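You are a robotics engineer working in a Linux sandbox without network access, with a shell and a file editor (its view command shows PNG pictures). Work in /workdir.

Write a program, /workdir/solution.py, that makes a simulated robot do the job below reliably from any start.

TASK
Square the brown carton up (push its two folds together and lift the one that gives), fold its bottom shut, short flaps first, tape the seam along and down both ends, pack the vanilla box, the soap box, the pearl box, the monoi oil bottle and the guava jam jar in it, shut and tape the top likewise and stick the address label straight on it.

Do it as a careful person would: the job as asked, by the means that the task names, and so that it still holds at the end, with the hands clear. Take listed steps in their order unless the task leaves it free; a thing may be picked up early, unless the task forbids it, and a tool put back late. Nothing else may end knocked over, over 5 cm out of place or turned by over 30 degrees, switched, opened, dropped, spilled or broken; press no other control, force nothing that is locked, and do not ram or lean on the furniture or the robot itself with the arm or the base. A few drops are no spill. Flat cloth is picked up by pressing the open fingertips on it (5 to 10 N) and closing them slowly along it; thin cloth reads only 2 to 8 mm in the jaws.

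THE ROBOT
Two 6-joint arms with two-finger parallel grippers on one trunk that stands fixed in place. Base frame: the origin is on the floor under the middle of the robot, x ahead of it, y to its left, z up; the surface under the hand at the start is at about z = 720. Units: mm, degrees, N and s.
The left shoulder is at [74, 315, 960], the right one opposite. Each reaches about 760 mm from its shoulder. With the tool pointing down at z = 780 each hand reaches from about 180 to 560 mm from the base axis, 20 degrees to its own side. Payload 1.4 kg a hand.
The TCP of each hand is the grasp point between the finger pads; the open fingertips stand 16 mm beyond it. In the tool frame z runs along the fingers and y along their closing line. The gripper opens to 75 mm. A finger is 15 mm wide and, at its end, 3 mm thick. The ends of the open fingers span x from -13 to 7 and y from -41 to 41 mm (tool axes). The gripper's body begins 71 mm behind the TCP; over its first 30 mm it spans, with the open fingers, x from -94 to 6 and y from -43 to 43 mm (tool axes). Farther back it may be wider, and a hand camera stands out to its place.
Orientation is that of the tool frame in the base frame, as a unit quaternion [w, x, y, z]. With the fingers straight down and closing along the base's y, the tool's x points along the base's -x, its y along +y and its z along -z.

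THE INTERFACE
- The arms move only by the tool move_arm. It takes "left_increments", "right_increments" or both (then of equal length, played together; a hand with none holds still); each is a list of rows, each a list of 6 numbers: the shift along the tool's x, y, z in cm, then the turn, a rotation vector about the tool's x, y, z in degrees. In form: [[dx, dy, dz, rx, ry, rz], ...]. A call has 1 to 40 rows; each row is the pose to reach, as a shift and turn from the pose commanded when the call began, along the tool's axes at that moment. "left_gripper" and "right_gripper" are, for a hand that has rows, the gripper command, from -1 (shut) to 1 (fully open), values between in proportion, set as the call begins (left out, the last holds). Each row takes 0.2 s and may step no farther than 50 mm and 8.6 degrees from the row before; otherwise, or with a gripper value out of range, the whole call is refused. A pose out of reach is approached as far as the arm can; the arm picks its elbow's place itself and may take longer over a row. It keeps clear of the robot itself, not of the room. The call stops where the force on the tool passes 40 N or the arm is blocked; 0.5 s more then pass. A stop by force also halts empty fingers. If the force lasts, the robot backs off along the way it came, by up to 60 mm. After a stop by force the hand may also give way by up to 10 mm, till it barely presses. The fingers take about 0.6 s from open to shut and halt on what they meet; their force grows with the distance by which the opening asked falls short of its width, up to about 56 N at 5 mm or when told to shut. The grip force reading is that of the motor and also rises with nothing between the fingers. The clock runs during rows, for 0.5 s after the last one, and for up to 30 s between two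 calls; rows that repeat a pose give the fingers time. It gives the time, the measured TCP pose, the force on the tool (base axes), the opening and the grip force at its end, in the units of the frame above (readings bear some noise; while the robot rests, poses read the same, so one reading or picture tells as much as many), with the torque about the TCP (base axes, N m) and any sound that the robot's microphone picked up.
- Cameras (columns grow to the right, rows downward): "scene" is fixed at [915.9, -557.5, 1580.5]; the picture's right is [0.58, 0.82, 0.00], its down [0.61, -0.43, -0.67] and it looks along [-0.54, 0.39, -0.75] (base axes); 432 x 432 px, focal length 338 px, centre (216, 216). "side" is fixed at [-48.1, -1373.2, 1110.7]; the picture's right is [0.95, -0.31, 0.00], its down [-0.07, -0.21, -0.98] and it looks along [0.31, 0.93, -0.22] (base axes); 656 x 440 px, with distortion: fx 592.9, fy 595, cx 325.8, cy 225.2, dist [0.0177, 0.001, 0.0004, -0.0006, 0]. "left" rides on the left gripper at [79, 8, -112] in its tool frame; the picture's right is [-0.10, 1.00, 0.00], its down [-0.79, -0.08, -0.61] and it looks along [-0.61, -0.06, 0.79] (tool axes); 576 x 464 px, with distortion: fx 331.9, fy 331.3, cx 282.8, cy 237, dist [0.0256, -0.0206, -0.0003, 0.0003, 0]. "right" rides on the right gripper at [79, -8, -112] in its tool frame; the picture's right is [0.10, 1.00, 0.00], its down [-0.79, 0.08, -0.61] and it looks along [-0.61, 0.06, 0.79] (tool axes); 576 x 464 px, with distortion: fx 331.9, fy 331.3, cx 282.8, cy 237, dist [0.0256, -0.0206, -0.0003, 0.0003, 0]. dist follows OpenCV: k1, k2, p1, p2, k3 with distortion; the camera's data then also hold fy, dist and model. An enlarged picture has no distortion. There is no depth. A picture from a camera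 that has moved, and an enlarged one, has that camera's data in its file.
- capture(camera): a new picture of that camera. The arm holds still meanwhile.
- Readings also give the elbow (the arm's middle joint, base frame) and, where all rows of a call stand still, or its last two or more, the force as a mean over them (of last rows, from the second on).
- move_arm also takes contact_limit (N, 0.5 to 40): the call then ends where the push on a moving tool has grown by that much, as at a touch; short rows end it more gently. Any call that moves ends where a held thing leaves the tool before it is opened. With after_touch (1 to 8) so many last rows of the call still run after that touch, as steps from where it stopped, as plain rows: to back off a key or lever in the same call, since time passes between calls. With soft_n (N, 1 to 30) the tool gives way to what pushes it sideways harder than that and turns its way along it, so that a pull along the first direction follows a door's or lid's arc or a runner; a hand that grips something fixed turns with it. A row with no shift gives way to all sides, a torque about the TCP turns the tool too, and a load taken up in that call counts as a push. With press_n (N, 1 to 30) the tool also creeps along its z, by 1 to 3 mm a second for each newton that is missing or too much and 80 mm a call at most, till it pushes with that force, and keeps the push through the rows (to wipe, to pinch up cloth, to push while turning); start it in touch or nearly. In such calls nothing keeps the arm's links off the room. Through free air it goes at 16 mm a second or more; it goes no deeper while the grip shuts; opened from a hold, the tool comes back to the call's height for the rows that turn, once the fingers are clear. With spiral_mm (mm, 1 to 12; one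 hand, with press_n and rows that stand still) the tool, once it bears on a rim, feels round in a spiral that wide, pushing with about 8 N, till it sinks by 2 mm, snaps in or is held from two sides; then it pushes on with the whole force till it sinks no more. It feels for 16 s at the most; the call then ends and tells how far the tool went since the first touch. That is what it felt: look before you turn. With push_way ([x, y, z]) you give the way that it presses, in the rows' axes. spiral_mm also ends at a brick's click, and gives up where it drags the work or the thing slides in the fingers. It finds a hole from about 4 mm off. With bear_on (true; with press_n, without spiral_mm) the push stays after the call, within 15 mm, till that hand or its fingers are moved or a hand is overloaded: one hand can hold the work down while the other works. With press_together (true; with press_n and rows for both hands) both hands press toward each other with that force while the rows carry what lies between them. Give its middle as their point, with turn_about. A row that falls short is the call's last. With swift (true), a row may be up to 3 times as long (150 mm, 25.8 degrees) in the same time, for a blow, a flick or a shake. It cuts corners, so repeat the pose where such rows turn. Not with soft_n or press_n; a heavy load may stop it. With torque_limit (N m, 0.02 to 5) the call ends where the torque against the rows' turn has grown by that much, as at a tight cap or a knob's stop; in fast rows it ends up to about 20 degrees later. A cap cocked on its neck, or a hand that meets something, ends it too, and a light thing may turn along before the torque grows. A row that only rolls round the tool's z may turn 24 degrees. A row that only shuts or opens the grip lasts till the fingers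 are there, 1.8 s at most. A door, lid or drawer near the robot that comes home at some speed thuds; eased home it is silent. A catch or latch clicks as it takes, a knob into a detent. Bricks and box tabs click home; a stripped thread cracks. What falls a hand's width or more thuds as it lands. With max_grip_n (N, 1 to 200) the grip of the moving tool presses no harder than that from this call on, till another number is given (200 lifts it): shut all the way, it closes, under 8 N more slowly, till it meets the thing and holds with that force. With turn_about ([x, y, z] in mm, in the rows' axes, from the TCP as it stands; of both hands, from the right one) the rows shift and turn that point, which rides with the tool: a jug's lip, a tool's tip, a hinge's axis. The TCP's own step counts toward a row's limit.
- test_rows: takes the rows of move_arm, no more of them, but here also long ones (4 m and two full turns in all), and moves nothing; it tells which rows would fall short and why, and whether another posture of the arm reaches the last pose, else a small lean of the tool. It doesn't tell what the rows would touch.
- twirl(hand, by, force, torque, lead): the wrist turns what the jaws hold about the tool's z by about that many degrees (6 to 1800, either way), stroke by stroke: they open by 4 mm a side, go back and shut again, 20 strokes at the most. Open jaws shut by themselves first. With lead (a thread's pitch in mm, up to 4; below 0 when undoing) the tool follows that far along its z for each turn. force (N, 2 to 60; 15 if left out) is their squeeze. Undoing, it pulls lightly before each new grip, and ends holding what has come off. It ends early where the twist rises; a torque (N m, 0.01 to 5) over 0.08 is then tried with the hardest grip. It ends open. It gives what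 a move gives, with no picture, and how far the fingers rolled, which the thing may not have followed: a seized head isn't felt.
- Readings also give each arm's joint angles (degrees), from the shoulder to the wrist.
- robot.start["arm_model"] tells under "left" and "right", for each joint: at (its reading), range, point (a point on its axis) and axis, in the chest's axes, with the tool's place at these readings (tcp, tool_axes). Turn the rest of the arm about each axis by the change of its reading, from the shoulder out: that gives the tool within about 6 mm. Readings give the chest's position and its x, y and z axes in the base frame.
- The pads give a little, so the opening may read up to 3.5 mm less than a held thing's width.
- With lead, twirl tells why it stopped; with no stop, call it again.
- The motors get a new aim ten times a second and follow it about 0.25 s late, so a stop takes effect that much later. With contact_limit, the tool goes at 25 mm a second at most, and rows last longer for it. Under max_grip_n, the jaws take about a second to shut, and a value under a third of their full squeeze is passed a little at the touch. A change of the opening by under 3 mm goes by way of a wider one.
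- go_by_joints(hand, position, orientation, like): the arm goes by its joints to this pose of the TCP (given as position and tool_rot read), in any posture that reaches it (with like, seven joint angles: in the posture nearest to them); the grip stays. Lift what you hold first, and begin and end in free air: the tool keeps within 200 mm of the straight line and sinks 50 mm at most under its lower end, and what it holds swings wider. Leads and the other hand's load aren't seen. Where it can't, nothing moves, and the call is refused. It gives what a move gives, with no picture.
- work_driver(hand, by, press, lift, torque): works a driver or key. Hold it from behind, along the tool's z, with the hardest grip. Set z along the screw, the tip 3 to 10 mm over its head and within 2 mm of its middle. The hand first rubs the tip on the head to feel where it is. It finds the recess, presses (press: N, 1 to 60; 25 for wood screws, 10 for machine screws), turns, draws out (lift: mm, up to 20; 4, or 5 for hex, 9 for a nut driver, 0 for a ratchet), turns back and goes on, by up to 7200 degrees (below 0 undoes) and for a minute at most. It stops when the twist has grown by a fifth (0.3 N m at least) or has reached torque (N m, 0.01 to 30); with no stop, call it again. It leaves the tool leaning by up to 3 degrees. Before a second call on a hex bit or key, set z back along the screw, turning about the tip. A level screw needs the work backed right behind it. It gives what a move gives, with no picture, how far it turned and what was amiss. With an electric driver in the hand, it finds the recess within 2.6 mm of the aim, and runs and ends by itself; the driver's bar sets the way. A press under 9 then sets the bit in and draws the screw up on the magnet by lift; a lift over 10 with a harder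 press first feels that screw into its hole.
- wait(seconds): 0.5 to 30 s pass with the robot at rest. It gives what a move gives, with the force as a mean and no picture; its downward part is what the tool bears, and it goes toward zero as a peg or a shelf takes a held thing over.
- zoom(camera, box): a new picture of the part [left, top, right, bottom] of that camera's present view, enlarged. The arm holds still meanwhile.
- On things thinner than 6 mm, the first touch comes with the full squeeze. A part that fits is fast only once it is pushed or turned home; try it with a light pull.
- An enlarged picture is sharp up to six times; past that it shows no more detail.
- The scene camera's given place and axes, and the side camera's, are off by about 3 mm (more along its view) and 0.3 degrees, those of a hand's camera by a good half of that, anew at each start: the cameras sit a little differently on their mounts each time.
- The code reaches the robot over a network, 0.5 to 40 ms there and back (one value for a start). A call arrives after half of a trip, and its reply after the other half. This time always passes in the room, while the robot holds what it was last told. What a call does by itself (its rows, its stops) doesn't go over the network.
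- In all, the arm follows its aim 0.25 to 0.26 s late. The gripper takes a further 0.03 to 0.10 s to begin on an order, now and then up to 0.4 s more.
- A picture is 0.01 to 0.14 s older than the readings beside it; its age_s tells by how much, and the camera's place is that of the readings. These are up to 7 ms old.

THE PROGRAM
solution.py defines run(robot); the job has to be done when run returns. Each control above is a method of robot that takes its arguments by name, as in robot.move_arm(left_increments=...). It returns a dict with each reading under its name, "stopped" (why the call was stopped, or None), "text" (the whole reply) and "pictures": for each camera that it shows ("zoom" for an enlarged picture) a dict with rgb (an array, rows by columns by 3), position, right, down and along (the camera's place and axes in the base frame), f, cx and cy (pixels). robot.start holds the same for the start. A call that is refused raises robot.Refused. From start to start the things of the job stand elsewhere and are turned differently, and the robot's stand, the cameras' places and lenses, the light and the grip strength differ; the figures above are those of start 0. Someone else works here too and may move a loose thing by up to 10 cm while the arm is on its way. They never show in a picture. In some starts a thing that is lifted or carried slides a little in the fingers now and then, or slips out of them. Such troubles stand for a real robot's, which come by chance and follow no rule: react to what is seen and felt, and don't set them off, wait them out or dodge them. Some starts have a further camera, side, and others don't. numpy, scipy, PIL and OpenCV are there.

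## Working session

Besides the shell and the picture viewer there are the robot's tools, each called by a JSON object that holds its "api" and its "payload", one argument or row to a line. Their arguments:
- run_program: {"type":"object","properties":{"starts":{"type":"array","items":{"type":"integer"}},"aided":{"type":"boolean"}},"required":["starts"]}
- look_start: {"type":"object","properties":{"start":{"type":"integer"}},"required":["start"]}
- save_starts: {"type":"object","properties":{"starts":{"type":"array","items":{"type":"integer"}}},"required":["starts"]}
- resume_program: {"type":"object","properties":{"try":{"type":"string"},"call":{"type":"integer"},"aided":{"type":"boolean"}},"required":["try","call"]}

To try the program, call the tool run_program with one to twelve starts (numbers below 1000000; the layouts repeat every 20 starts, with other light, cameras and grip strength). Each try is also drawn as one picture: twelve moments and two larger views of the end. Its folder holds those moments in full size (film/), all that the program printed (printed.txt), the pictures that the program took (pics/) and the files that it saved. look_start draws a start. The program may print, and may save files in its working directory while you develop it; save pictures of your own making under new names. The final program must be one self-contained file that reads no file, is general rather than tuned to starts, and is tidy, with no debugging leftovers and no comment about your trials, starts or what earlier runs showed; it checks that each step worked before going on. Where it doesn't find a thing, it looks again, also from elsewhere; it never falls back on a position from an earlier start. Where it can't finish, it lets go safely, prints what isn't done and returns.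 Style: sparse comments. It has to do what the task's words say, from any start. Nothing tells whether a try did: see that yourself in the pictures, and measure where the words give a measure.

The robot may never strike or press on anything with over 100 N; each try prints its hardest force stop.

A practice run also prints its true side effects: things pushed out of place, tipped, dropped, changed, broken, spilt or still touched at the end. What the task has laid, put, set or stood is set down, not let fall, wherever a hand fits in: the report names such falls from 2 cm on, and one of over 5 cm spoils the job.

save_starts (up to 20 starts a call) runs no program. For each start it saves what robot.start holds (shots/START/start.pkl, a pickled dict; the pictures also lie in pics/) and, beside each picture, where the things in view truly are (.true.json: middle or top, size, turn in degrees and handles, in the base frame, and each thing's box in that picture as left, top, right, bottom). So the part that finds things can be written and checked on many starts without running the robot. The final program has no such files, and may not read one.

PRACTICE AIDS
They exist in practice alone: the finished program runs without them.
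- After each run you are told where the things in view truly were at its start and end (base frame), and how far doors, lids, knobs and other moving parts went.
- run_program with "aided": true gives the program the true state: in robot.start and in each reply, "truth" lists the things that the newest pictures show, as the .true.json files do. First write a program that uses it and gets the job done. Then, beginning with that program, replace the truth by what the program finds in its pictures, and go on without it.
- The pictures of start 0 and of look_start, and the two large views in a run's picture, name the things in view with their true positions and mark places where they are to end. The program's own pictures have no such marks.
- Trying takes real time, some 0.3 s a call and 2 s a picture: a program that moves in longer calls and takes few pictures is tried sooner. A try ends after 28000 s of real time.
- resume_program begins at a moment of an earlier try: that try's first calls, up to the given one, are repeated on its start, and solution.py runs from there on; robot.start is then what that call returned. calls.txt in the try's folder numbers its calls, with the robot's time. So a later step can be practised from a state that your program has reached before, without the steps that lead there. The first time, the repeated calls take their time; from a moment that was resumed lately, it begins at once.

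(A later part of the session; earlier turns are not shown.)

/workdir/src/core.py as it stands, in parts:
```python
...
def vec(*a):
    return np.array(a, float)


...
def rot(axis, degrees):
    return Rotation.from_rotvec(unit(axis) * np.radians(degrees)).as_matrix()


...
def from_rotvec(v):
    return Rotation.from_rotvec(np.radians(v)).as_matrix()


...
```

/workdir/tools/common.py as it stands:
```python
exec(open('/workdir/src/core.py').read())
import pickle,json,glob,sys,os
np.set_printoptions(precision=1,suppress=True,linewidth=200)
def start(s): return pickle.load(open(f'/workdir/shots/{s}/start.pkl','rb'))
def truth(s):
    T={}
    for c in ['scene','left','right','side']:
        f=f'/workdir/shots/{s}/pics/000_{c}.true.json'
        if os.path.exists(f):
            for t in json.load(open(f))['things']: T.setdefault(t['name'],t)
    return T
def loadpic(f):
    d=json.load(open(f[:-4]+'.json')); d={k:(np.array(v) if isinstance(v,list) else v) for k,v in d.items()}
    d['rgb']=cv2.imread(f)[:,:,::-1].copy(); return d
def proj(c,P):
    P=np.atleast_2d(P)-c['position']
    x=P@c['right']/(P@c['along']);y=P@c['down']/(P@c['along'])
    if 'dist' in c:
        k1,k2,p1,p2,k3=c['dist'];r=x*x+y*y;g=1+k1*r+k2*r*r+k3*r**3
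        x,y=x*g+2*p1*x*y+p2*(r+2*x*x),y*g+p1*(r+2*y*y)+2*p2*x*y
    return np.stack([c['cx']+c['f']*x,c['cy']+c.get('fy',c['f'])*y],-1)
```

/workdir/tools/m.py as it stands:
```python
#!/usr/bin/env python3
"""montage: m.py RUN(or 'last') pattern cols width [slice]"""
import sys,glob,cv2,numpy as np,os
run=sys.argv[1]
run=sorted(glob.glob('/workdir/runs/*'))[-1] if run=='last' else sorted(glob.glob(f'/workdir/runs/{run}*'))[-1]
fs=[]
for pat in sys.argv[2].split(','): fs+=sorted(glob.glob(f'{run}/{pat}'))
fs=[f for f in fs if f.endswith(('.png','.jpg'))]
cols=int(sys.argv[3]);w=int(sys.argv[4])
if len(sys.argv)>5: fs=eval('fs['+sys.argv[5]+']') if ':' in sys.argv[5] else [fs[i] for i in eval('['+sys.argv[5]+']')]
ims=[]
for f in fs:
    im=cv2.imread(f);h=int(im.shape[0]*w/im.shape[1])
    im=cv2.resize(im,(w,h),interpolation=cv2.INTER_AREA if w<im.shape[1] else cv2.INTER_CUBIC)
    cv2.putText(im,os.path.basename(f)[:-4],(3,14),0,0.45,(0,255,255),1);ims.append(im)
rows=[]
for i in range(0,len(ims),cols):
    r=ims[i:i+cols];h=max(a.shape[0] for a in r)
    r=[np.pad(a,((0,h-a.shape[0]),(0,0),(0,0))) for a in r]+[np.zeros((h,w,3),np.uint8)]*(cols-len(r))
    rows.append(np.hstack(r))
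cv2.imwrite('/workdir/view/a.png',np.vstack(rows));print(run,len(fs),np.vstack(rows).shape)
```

```bash
cd /workdir; ls runs/006*; head -32 runs/006_start0/log.txt | cut -c1-200
```

```text
runs/006_start0:
cal.pkl
calls.txt
film
film.png
log.txt
pics
printed.txt
solution.py

runs/006_start1:
cal.pkl
calls.txt
film
film.png
log.txt
pics
printed.txt
solution.py

runs/006_start5:
cal.pkl
calls.txt
film
film.png
log.txt
pics
printed.txt
solution.py
right [ 45.9  21.   68.6  79.8 105.   -4.2] [-0.2 -0.4  0.4 -0.4 -0.5  0.5] [ 1.  1. -1.  1.  1. -1.] []
right [ -0.1   3.3 113.7  63.7  53.5  46.3] [ 0.3  0.7 -0.9  0.8  0.8 -0.3] [-1. -1.  1. -1. -1.  1.] []
right [ -1.1  23.1 103.8  67.3  52.8  20.3] [ 0.2 -0.9  1.  -0.9  0.7  0.5] [-1.  1. -1.  1. -1. -1.] []
right [ 29.1 -28.5 135.2  39.9  90.3 -35. ] [-0.2  0.6 -0.5  0.6 -0.7  0.5] [ 1. -1.  1. -1.  1. -1.] []
right [ 13.  -29.1 137.5  53.8  81.8 -44.4] [ 0.3  0.2 -0.5 -0.6  0.7  0.3] [-1. -1.  1.  1. -1. -1.] []
right [46.6 22.6 93.6 65.7 96.  59.3] [-0.1 -0.7  0.5 -0.4 -0.5 -0.3] [ 1.  1. -1.  1.  1.  1.] []
right [ 46.7  20.1  93.2  51.6  98.7 -94. ] [-0.1  0.7  0.5  0.3 -0.5  0.1] [ 1. -1. -1. -1.  1. -1.] []
right [ 66.  -24.5 114.1  81.1 120.7 -22.3] [-0.3  0.5 -0.6 -0.1 -0.7 -0.3] [ 1. -1.  1.  1.  1.  1.] []
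right [ 72.7 -15.1 120.4  69.6 124.1 -24.3] [-0.3 -0.5 -0.7  0.7 -1.1  0.1] [ 1.  1.  1. -1.  1. -1.] []
right [ 16.9   8.9 102.2  48.8  79.4 -87.9] [ 0.1 -0.7  0.7  0.4  0.6  0.2] [-1.  1. -1. -1. -1. -1.] []
right [ -8.1 -24.1 139.7  58.   46.5  52.2] [ 0.2  0.2 -0.6 -0.5  0.8 -0.3] [-1. -1.  1.  1. -1.  1.] []
right [-10.3 -13.9 103.4  77.6  52.6  61. ] [ 0.2 -0.4  0.9 -0.7 -0.7 -0.5] [-1.  1. -1.  1.  1.  1.] []
right [ -2.1  -9.9 121.9  53.5  51.9  77.8] [-0.1 -0.3 -0.9  0.5 -0.  -0.5] [ 1.  1.  1. -1. -1.  1.] []
right [ 52.  -10.6 116.4  45.1 101.1   9.2] [-0.   0.5  0.6  0.5 -0.2  0.5] [ 1. -1. -1. -1.  1. -1.] []
right [ 31.1   5.4 112.4  38.5  93.6 -76.9] [ 0.1 -0.8  0.8  0.4  0.6  0.4] [-1.  1. -1. -1. -1. -1.] []
right [20.  -4.2 92.5 79.4 63.5 18. ] [ 0.3  0.4  0.8 -0.9  0.6 -0.3] [-1. -1. -1.  1. -1.  1.] []
right [ 53.5  13.4  86.9  67.1 101.3  60.4] [-0.2 -0.6  0.3  0.7 -0.5 -0.4] [ 1.  1. -1. -1.  1.  1.] []
right [ 20.8  17.8  72.2  83.6  89.7 -88. ] [ 0.  -0.5  0.4 -0.5  0.4  0.3] [-1.  1. -1.  1. -1. -1.] []
right [  6.6   5.3 116.   55.   63.9 -54.4] [ 0.2  0.5 -0.5  0.3  0.7 -0.1] [-1. -1.  1. -1. -1.  1.] []
right [ 59.8 -16.  110.4  77.6 110.4 -52.7] [-0.1  0.4  0.7 -0.8 -0.7 -0.2] [ 1. -1. -1.  1.  1.  1.] []
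right [ 27.  -16.4 118.9  58.   92.5 -35.3] [ 0.2  0.4 -0.6  0.6  0.7 -0.4] [-1. -1.  1. -1. -1.  1.] []
right [ 41.  -15.9  99.9  73.9  92.8 -52.8] [-0.2  0.1  0.7 -0.5  0.   0.2] [ 1.  1. -1.  1.  1. -1.] []
right [ -9.1 -25.4 114.7  69.8  56.4 -51.4] [ 0.3  0.3 -0.5  0.4  0.7  0.2] [-1. -1.  1. -1. -1.  1.] []
right [ 23.5 -10.3 102.9  71.9  92.3  -5.6] [-0.3 -0.5  0.7 -0.8 -0.6 -0.2] [ 1.  1. -1.  1.  1.  1.] []
right [ 70.7  21.6  88.3  80.5 115.1 -13.8] [-0.1 -0.7  0.5 -1.  -0.7  0.3] [ 1.  1. -1.  1.  1. -1.] []
right [ 18.7   3.1 112.7  44.6  80.6  95.2] [ 0.1  0.9 -0.7  0.7  0.6 -0.4] [-1. -1.  1. -1. -1.  1.] []
right [ 21.3 -16.3 105.1  78.2  78.4  -5.6] [-0.2  0.4  0.8 -0.8  0.6  0.4] [ 1. -1. -1.  1. -1. -1.] []
right [26.9 14.6 74.  75.8 85.5 59. ] [-0.3 -0.5  0.3  0.2 -0.7 -0.3] [ 1.  1. -1. -1.  1.  1.] []
left [ 42.  -13.3 102.1  55.4  82.9  90.7] [-0.1  0.6 -0.4  0.4  0.7 -0.2] [ 1. -1.  1. -1. -1.  1.] []
left [38.3 40.1 48.5 83.1 70.  39.8] [ 0.2 -0.6  0.9 -1.1  0.4  0.4] [-1.  1. -1.  1. -1. -1.] []
left [ 36.7   2.3 108.2  36.9  78.9  49.9] [ 0.4  0.9 -0.7  0.7 -0.2 -0.3] [-1. -1.  1. -1.  1.  1.] []
left [ 46.4  35.6  58.1  77.2  81.9 -19.7] [-0.2 -1.   0.7 -0.9 -0.5  0.6] [ 1.  1. -1.  1.  1. -1.] []
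```

```bash
cd /workdir; tools/m.py 006_start5 'pics/*right*,pics/*left*' 4 440 '2,5,9,14,31,35,39,44'
```

```text
/workdir/runs/006_start5 8 (708, 1760, 3)
```

View /workdir/view/a.png

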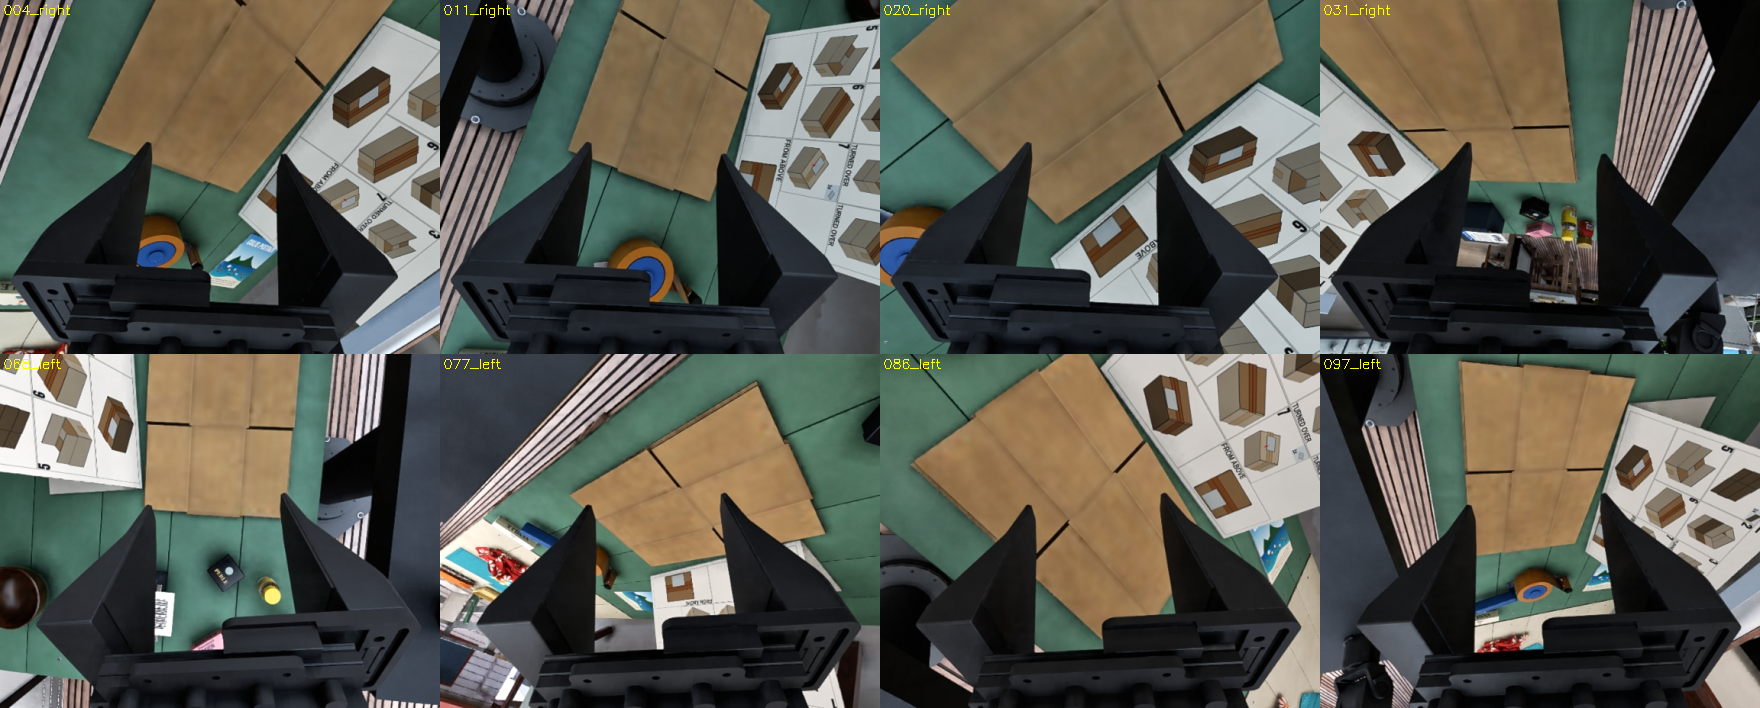

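```bash
cd /workdir; cat > tools/cal1.py <<'E'
exec(open('tools/common.py').read())
from scipy.optimize import least_squares
from scipy.ndimage import map_coordinates
run=sys.argv[1]
t,data=pickle.load(open(f'runs/{run}/cal.pkl','rb'))
# SIFT tracks + per-picture free pose (bundle adjustment), anchored by the carton edges
def cam_of(pic,dp,dr):
    c=dict(pic);Q=from_rotvec(dr)
    c['position']=pic['position']+dp
    for k in('right','down','along'):c[k]=Q@pic[k]
    return c
Rc=rot(Z,t['yaw']+90);c0=np.array(t['centre']);c0[2]=0
def W(x,y,z): return c0+Rc@vec(x,y,z)
out=[]
for side,qm,q,qprev,(p,R),pic in data[::7]:
    g=np.mgrid[-200:200:0.5,-340:170:0.5]
    P=(c0+np.stack([g[0],g[1],733+0*g[0]],-1)@Rc.T).reshape(-1,3)
    uv=proj(pic,P).reshape(*g[0].shape,2).astype(np.float32)
    out.append(cv2.remap(pic['rgb'],uv[...,0],uv[...,1],cv2.INTER_CUBIC)[:,:,::-1])
cv2.imwrite('view/a.png',np.hstack(out[:2]))
E
cat > src/exp.py <<'E'
def run(robot):
    P=robot.start['pictures']
    T={t['name']:t for t in robot.start['truth']}
    t=T['brown carton'];Rc=rot(Z,t['yaw']+90);c0=np.array(t['centre'])
    def px(c,p):
        d=p-c['position'];return vec(c['cx']+c['f']*(d@c['right'])/(d@c['along']),c['cy']+c['f']*(d@c['down'])/(d@c['along']))
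    def z(cam,p,h):
        u=px(P[cam],p);robot.zoom(camera=cam,box=[int(u[0]-h),int(u[1]-h),int(u[0]+h),int(u[1]+h)])
    for a in [(-100,-290),(-100,120),(-100,-50)]:
        z('scene',c0+Rc@vec(*a,5),36)
    g=c0+vec(-20,-406,20)
    z('scene',g+vec(140,0,0),36)
    z('scene',g+vec(0,0,0),72)
    z('scene',np.array(T['address label']['centre']),36)
E
cat src/core.py src/exp.py > solution.py
```

```text
(no output)
```

{"api": "run_program", "payload": {
  "starts": [19,4],
  "aided": true
}}

```text
start 19: the program ran to its end; ended at 0 s after 6 calls; force stops 0; side effects: none; picture: runs/007_start19/film.png
truly, at the start (base frame, mm): brown carton middle [520.0, 117.0, 722.0], turned -80.0 degrees; vanilla box middle [628.0, -448.0, 733.0], turned -26.0 degrees; brown carton inside top [471.0, 109.0, 808.0], turned -80.0 degrees; soap box middle [512.0, 307.0, 734.0], turned 75.0 degrees; pearl box middle [534.0, 437.0, 737.0], turned -109.0 degrees; monoi oil bottle middle [407.0, 263.0, 759.0], turned 103.0 degrees; guava jam jar middle [443.0, 396.0, 753.0], turned 89.0 degrees; address label middle [689.0, 418.0, 795.0], turned -89.0 degrees; brown carton left bottom flap middle [420.0, 135.0, 729.0], turned to 0.0 degrees (shut 90.0, open 0.0); brown carton front bottom flap middle [422.0, 100.0, 722.0], turned to 0.0 degrees (shut 90.0, open 0.0); brown carton back bottom flap middle [452.0, -67.0, 732.0], turned to 0.0 degrees (shut 90.0, open 0.0); brown carton left wall middle [513.0, 152.0, 729.0], turned to 2.0 degrees (shut 90.0, open 0.0); brown carton right bottom flap middle [462.0, -101.0, 725.0], turned to -0.0 degrees (shut 90.0, open 0.0); brown carton left top flap middle [607.0, 169.0, 729.0], turned to 0.0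 degrees (shut 90.0, open 0.0); brown carton back wall middle [549.0, -50.0, 732.0], turned to 178.0 degrees (shut 90.0, open 0.0); brown carton right wall middle [556.0, -85.0, 725.0], turned to 2.0 degrees (shut 90.0, open 0.0)
truly, at the end (base frame, mm): brown carton middle [520.0, 117.0, 722.0], turned -80.0 degrees; vanilla box middle [628.0, -448.0, 733.0], turned -26.0 degrees; brown carton inside top [471.0, 109.0, 808.0], turned -80.0 degrees; soap box middle [512.0, 307.0, 734.0], turned 75.0 degrees; pearl box middle [534.0, 437.0, 737.0], turned -109.0 degrees; monoi oil bottle middle [407.0, 263.0, 759.0], turned 103.0 degrees; guava jam jar middle [443.0, 396.0, 753.0], turned 89.0 degrees; address label middle [689.0, 418.0, 795.0], turned -89.0 degrees; brown carton left bottom flap middle [420.0, 135.0, 729.0], turned to 0.0 degrees (shut 90.0, open 0.0); brown carton front bottom flap middle [422.0, 100.0, 722.0], turned to 0.0 degrees (shut 90.0, open 0.0); brown carton back bottom flap middle [452.0, -67.0, 732.0], turned to 0.0 degrees (shut 90.0, open 0.0); brown carton left wall middle [513.0, 152.0, 729.0], turned to 2.0 degrees (shut 90.0, open 0.0); brown carton right bottom flap middle [462.0, -101.0, 725.0], turned to -0.0 degrees (shut 90.0, open 0.0); brown carton left top flap middle [607.0, 169.0, 729.0], turned to 0.0 degrees (shut 90.0, open 0.0); brown carton back wall middle [549.0, -50.0, 732.0], turned to 178.0 degrees (shut 90.0, open 0.0); brown carton right wall middle [556.0, -85.0, 725.0], turned to 2.0 degrees (shut 90.0, open 0.0)
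truly, parts that move: brown carton left bottom flap turns from 90 (shut) to 0 (open) degrees: 0 at the start, 0 to 0 on the way, 0 at the end; brown carton front bottom flap turns from 90 (shut) to 0 (open) degrees: 0 at the start, 0 to 0 on the way, 0 at the end; brown carton back bottom flap turns from 90 (shut) to 0 (open) degrees: 0 at the start, 0 to 0 on the way, 0 at the end; brown carton left wall turns from 90 (shut) to 0 (open) degrees: 2 at the start, 2 to 2 on the way, 2 at the end; brown carton right bottom flap turns from 90 (shut) to 0 (open) degrees: -0 at the start, -0 to -0 on the way, -0 at the end; brown carton left top flap turns from 90 (shut) to 0 (open) degrees: 0 at the start, 0 to 0 on the way, 0 at the end; brown carton back wall turns from 90 (shut) to 0 (open) degrees: 178 at the start, 178 to 178 on the way, 178 at the end; brown carton right wall turns from 90 (shut) to 0 (open) degrees: 2 at the start, 2 to 2 on the way, 2 at the end

start 4: the program ran to its end; ended at 0 s after 6 calls; force stops 0; side effects: none; picture: runs/007_start4/film.png
truly, at the start (base frame, mm): brown carton middle [505.0, -15.0, 722.0], turned -90.0 degrees; vanilla box middle [598.0, -626.0, 733.0], turned 85.0 degrees; brown carton inside top [455.0, -15.0, 808.0], turned -90.0 degrees; soap box middle [423.0, 372.0, 734.0], turned -88.0 degrees; pearl box middle [570.0, 337.0, 737.0], turned -66.0 degrees; monoi oil bottle middle [371.0, 208.0, 759.0], turned 152.0 degrees; guava jam jar middle [494.0, 256.0, 753.0], turned -117.0 degrees; address label middle [665.0, 245.0, 795.0], turned -90.0 degrees; brown carton back bottom flap middle [406.0, -185.0, 732.0], turned to 0.0 degrees (shut 90.0, open 0.0); brown carton front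 bottom flap middle [406.0, -15.0, 722.0], turned to 0.0 degrees (shut 90.0, open 0.0); brown carton right bottom flap middle [410.0, -220.0, 725.0], turned to -0.0 degrees (shut 90.0, open 0.0); brown carton left bottom flap middle [410.0, 20.0, 729.0], turned to 0.0 degrees (shut 90.0, open 0.0); brown carton back wall middle [505.0, -185.0, 732.0], turned to 178.0 degrees (shut 90.0, open 0.0); brown carton right wall middle [505.0, -220.0, 725.0], turned to 2.0 degrees (shut 90.0, open 0.0); brown carton left wall middle [505.0, 20.0, 729.0], turned to 2.0 degrees (shut 90.0, open 0.0); brown carton back top flap middle [604.0, -185.0, 732.0], turned to 0.0 degrees (shut 90.0, open 0.0)
truly, at the end (base frame, mm): brown carton middle [505.0, -15.0, 722.0], turned -90.0 degrees; vanilla box middle [598.0, -626.0, 733.0], turned 85.0 degrees; brown carton inside top [455.0, -15.0, 808.0], turned -90.0 degrees; soap box middle [423.0, 372.0, 734.0], turned -88.0 degrees; pearl box middle [570.0, 337.0, 737.0], turned -66.0 degrees; monoi oil bottle middle [371.0, 208.0, 759.0], turned 152.0 degrees; guava jam jar middle [494.0, 256.0, 753.0], turned -117.0 degrees; address label middle [665.0, 245.0, 795.0], turned -90.0 degrees; brown carton back bottom flap middle [406.0, -185.0, 732.0], turned to 0.0 degrees (shut 90.0, open 0.0); brown carton front bottom flap middle [406.0, -15.0, 722.0], turned to 0.0 degrees (shut 90.0, open 0.0); brown carton right bottom flap middle [410.0, -220.0, 725.0], turned to -0.0 degrees (shut 90.0, open 0.0); brown carton left bottom flap middle [410.0, 20.0, 729.0], turned to 0.0 degrees (shut 90.0, open 0.0); brown carton back wall middle [505.0, -185.0, 732.0], turned to 178.0 degrees (shut 90.0, open 0.0); brown carton right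 wall middle [505.0, -220.0, 725.0], turned to 2.0 degrees (shut 90.0, open 0.0); brown carton left wall middle [505.0, 20.0, 729.0], turned to 2.0 degrees (shut 90.0, open 0.0); brown carton back top flap middle [604.0, -185.0, 732.0], turned to 0.0 degrees (shut 90.0, open 0.0)
truly, parts that move: brown carton back bottom flap turns from 90 (shut) to 0 (open) degrees: 0 at the start, 0 to 0 on the way, 0 at the end; brown carton front bottom flap turns from 90 (shut) to 0 (open) degrees: 0 at the start, 0 to 0 on the way, 0 at the end; brown carton right bottom flap turns from 90 (shut) to 0 (open) degrees: -0 at the start, -0 to -0 on the way, -0 at the end; brown carton left bottom flap turns from 90 (shut) to 0 (open) degrees: 0 at the start, 0 to 0 on the way, 0 at the end; brown carton back wall turns from 90 (shut) to 0 (open) degrees: 178 at the start, 178 to 178 on the way, 178 at the end; brown carton right wall turns from 90 (shut) to 0 (open) degrees: 2 at the start, 2 to 2 on the way, 2 at the end; brown carton left wall turns from 90 (shut) to 0 (open) degrees: 2 at the start, 2 to 2 on the way, 2 at the end; brown carton back top flap turns from 90 (shut) to 0 (open) degrees: 0 at the start, 0 to 0 on the way, 0 at the end
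```

```bash
cd /workdir; tools/m.py 007_start19 'pics/*zoom*,../007_start4/pics/*zoom*' 4 460
```

```text
/workdir/runs/007_start19 12 (1380, 1840, 3)
```

View /workdir/view/a.png

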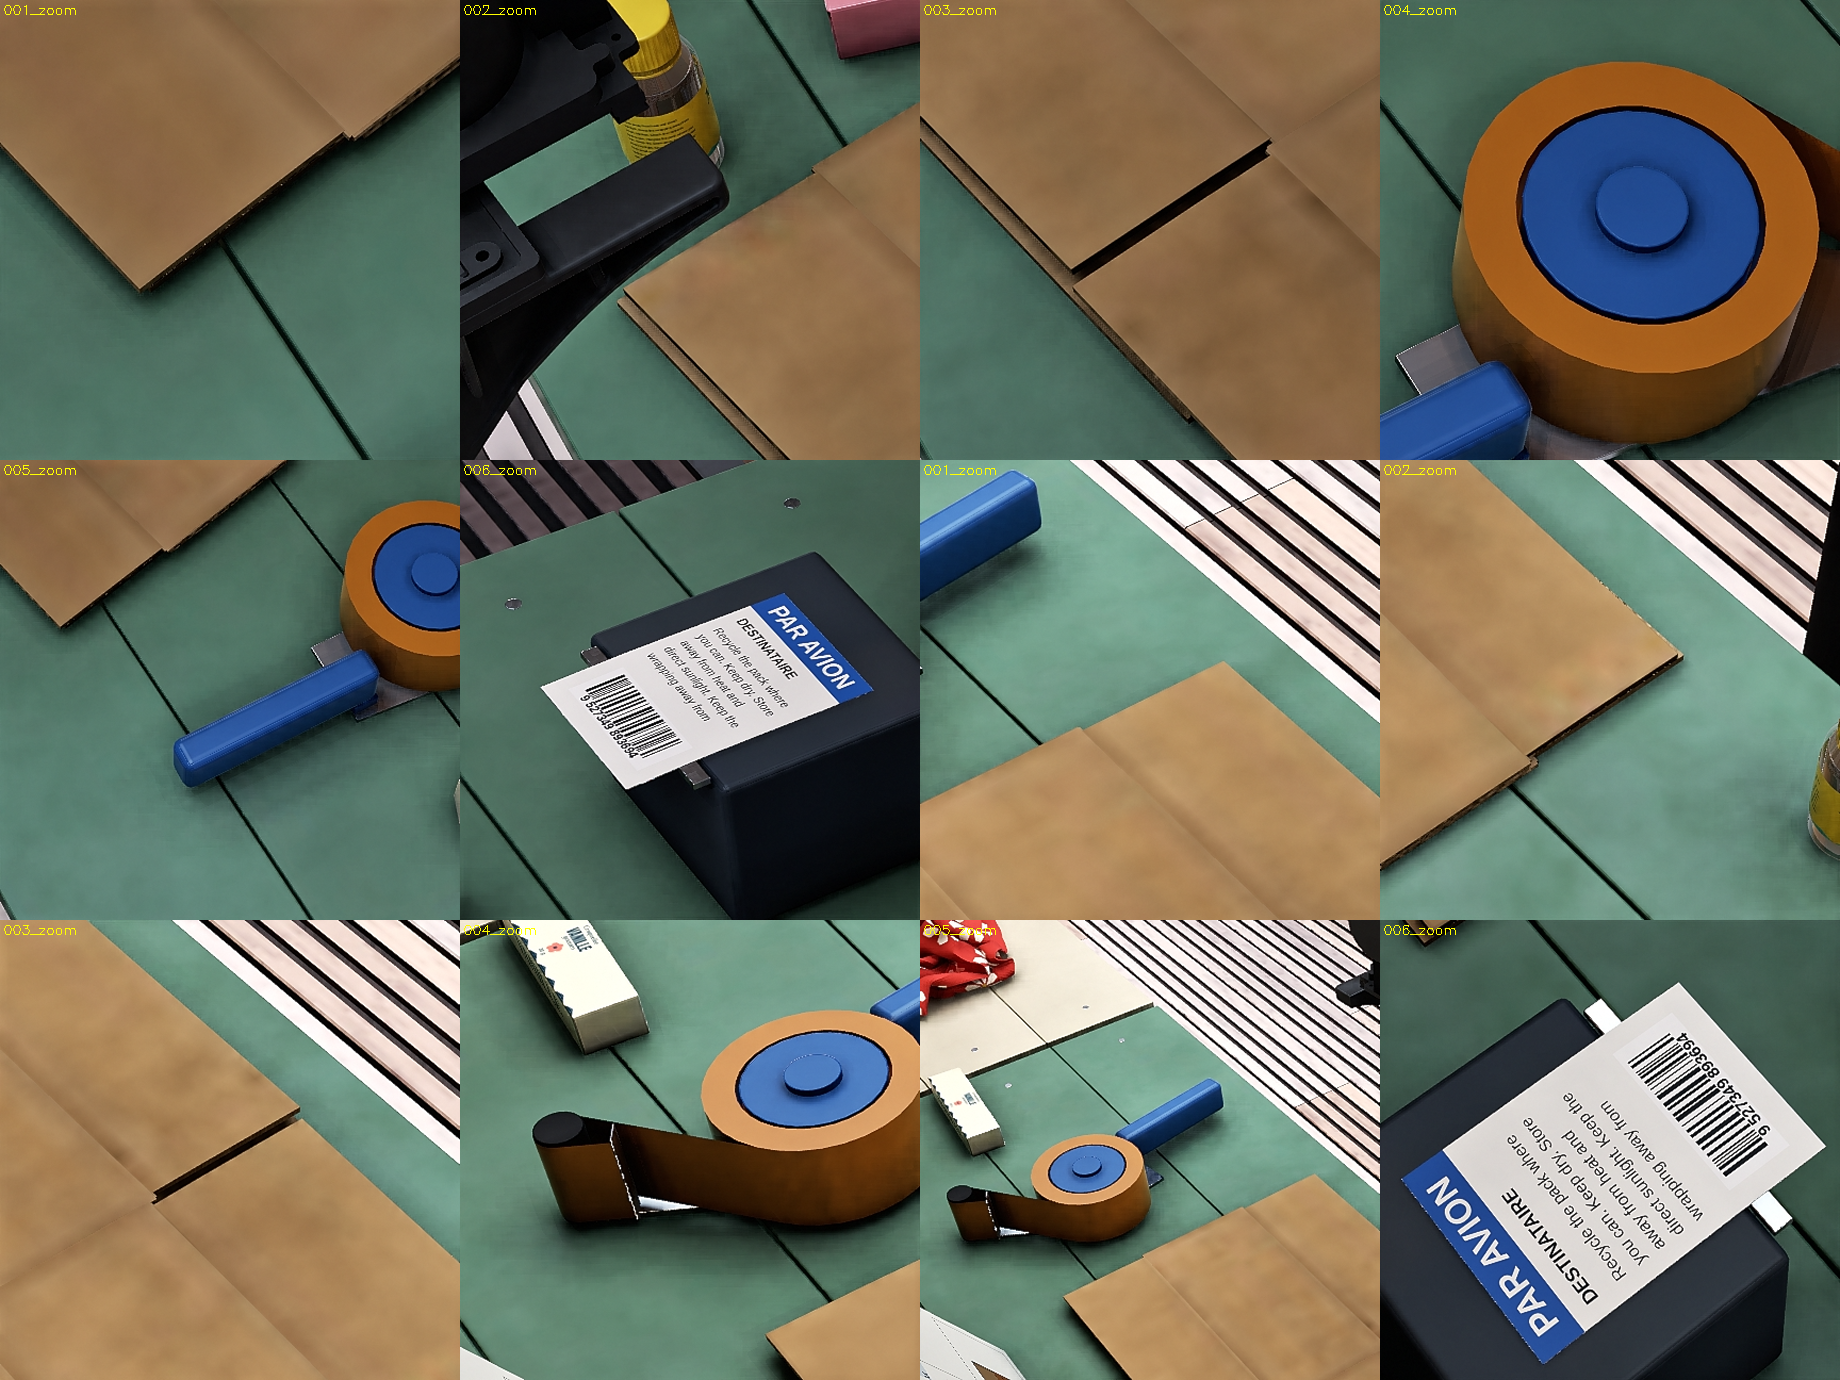

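```bash
cd /workdir; cat > tools/t3.py <<'E'
exec(open('tools/common.py').read())
def rect(pic,c0,yaw,z,xr,yr,s):
    g=np.mgrid[yr[1]:yr[0]:-1/s,xr[0]:xr[1]:1/s]
    P=(vec(c0[0],c0[1],0)+np.stack([g[1],g[0],z+0*g[0]],-1)@rot(Z,yaw).T).reshape(-1,3)
    uv=(proj(pic,P)-0.5).reshape(*g[0].shape,2).astype(np.float32)
    im=cv2.remap(pic['rgb'],uv[...,0],uv[...,1],cv2.INTER_CUBIC)[:,:,::-1].copy()
    im=(255*(im/255.)**0.7).astype(np.uint8)
    for x in range(int(np.ceil(xr[0]/20))*20,xr[1],20):
        u=int((x-xr[0])*s);im[:,u]=im[:,u]//2+100;cv2.putText(im,str(x),(u+2,12),0,0.4,(0,255,255),1)
    for y in range(int(np.ceil(yr[0]/20))*20+20,yr[1],20):
        v=int((yr[1]-y)*s);im[v]=im[v]//2+100;cv2.putText(im,str(y),(2,v-2),0,0.4,(0,255,255),1)
    return im
if __name__=='__main__':
  a=loadpic('runs/007_start4/pics/004_zoom.png');b=loadpic('runs/007_start4/pics/005_zoom.png')
  cv2.imwrite('view/a.png',np.vstack([rect(a,(524,-421),10,774,(-170,170),(-80,80),4),rect(b,(524,-421),10,764,(-170,170),(-80,80),4)]))
E
python3 tools/t3.py
```

```text
(no output)
```

View /workdir/view/a.png

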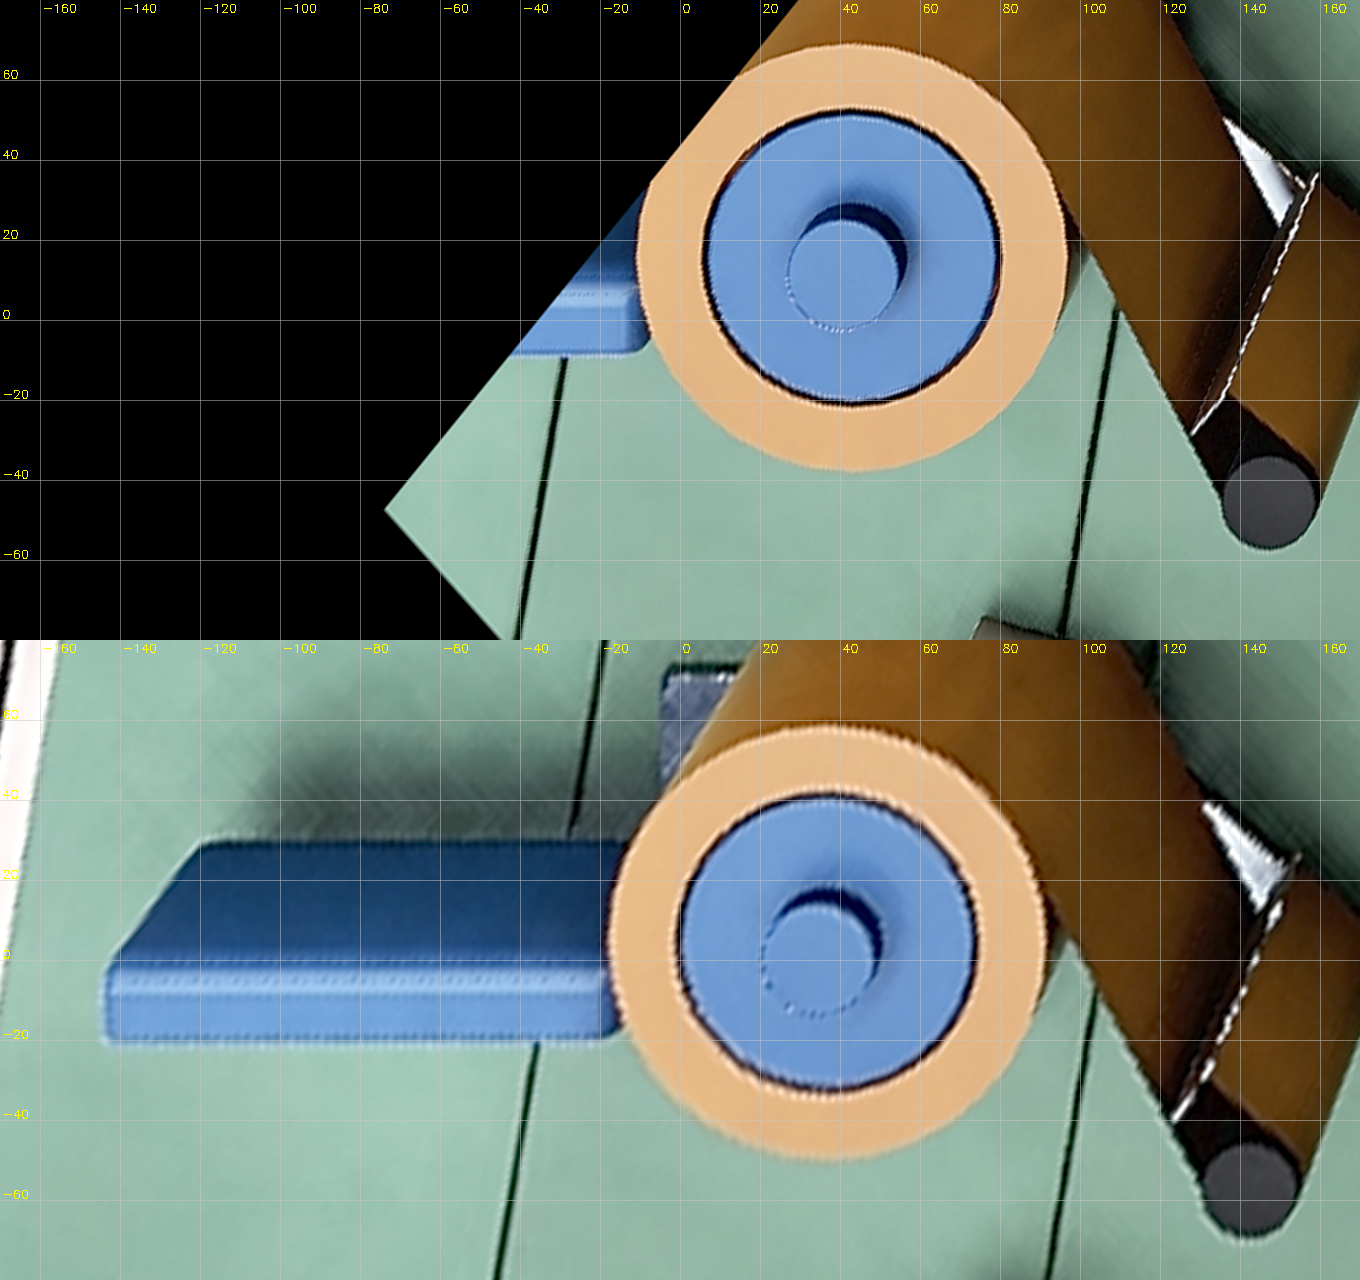

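```bash
cd /workdir
cat > tools/t4.py <<'E'
src=open('tools/t3.py').read();exec(src[:src.index("if __name__")])
L=lambda n,s=4:loadpic(f'runs/007_start{s}/pics/00{n}_zoom.png')
cv2.imwrite('view/a.png',np.hstack([rect(L(1),(505,-15),0,733.5,(-160,-30),(-320,-220),4),rect(L(3),(505,-15),0,733,(-160,-30),(-100,0),4),rect(L(2),(505,-15),0,727.5,(-160,-30),(50,150),4)]))
E
python3 tools/t4.py
```

```text
(no output)
```

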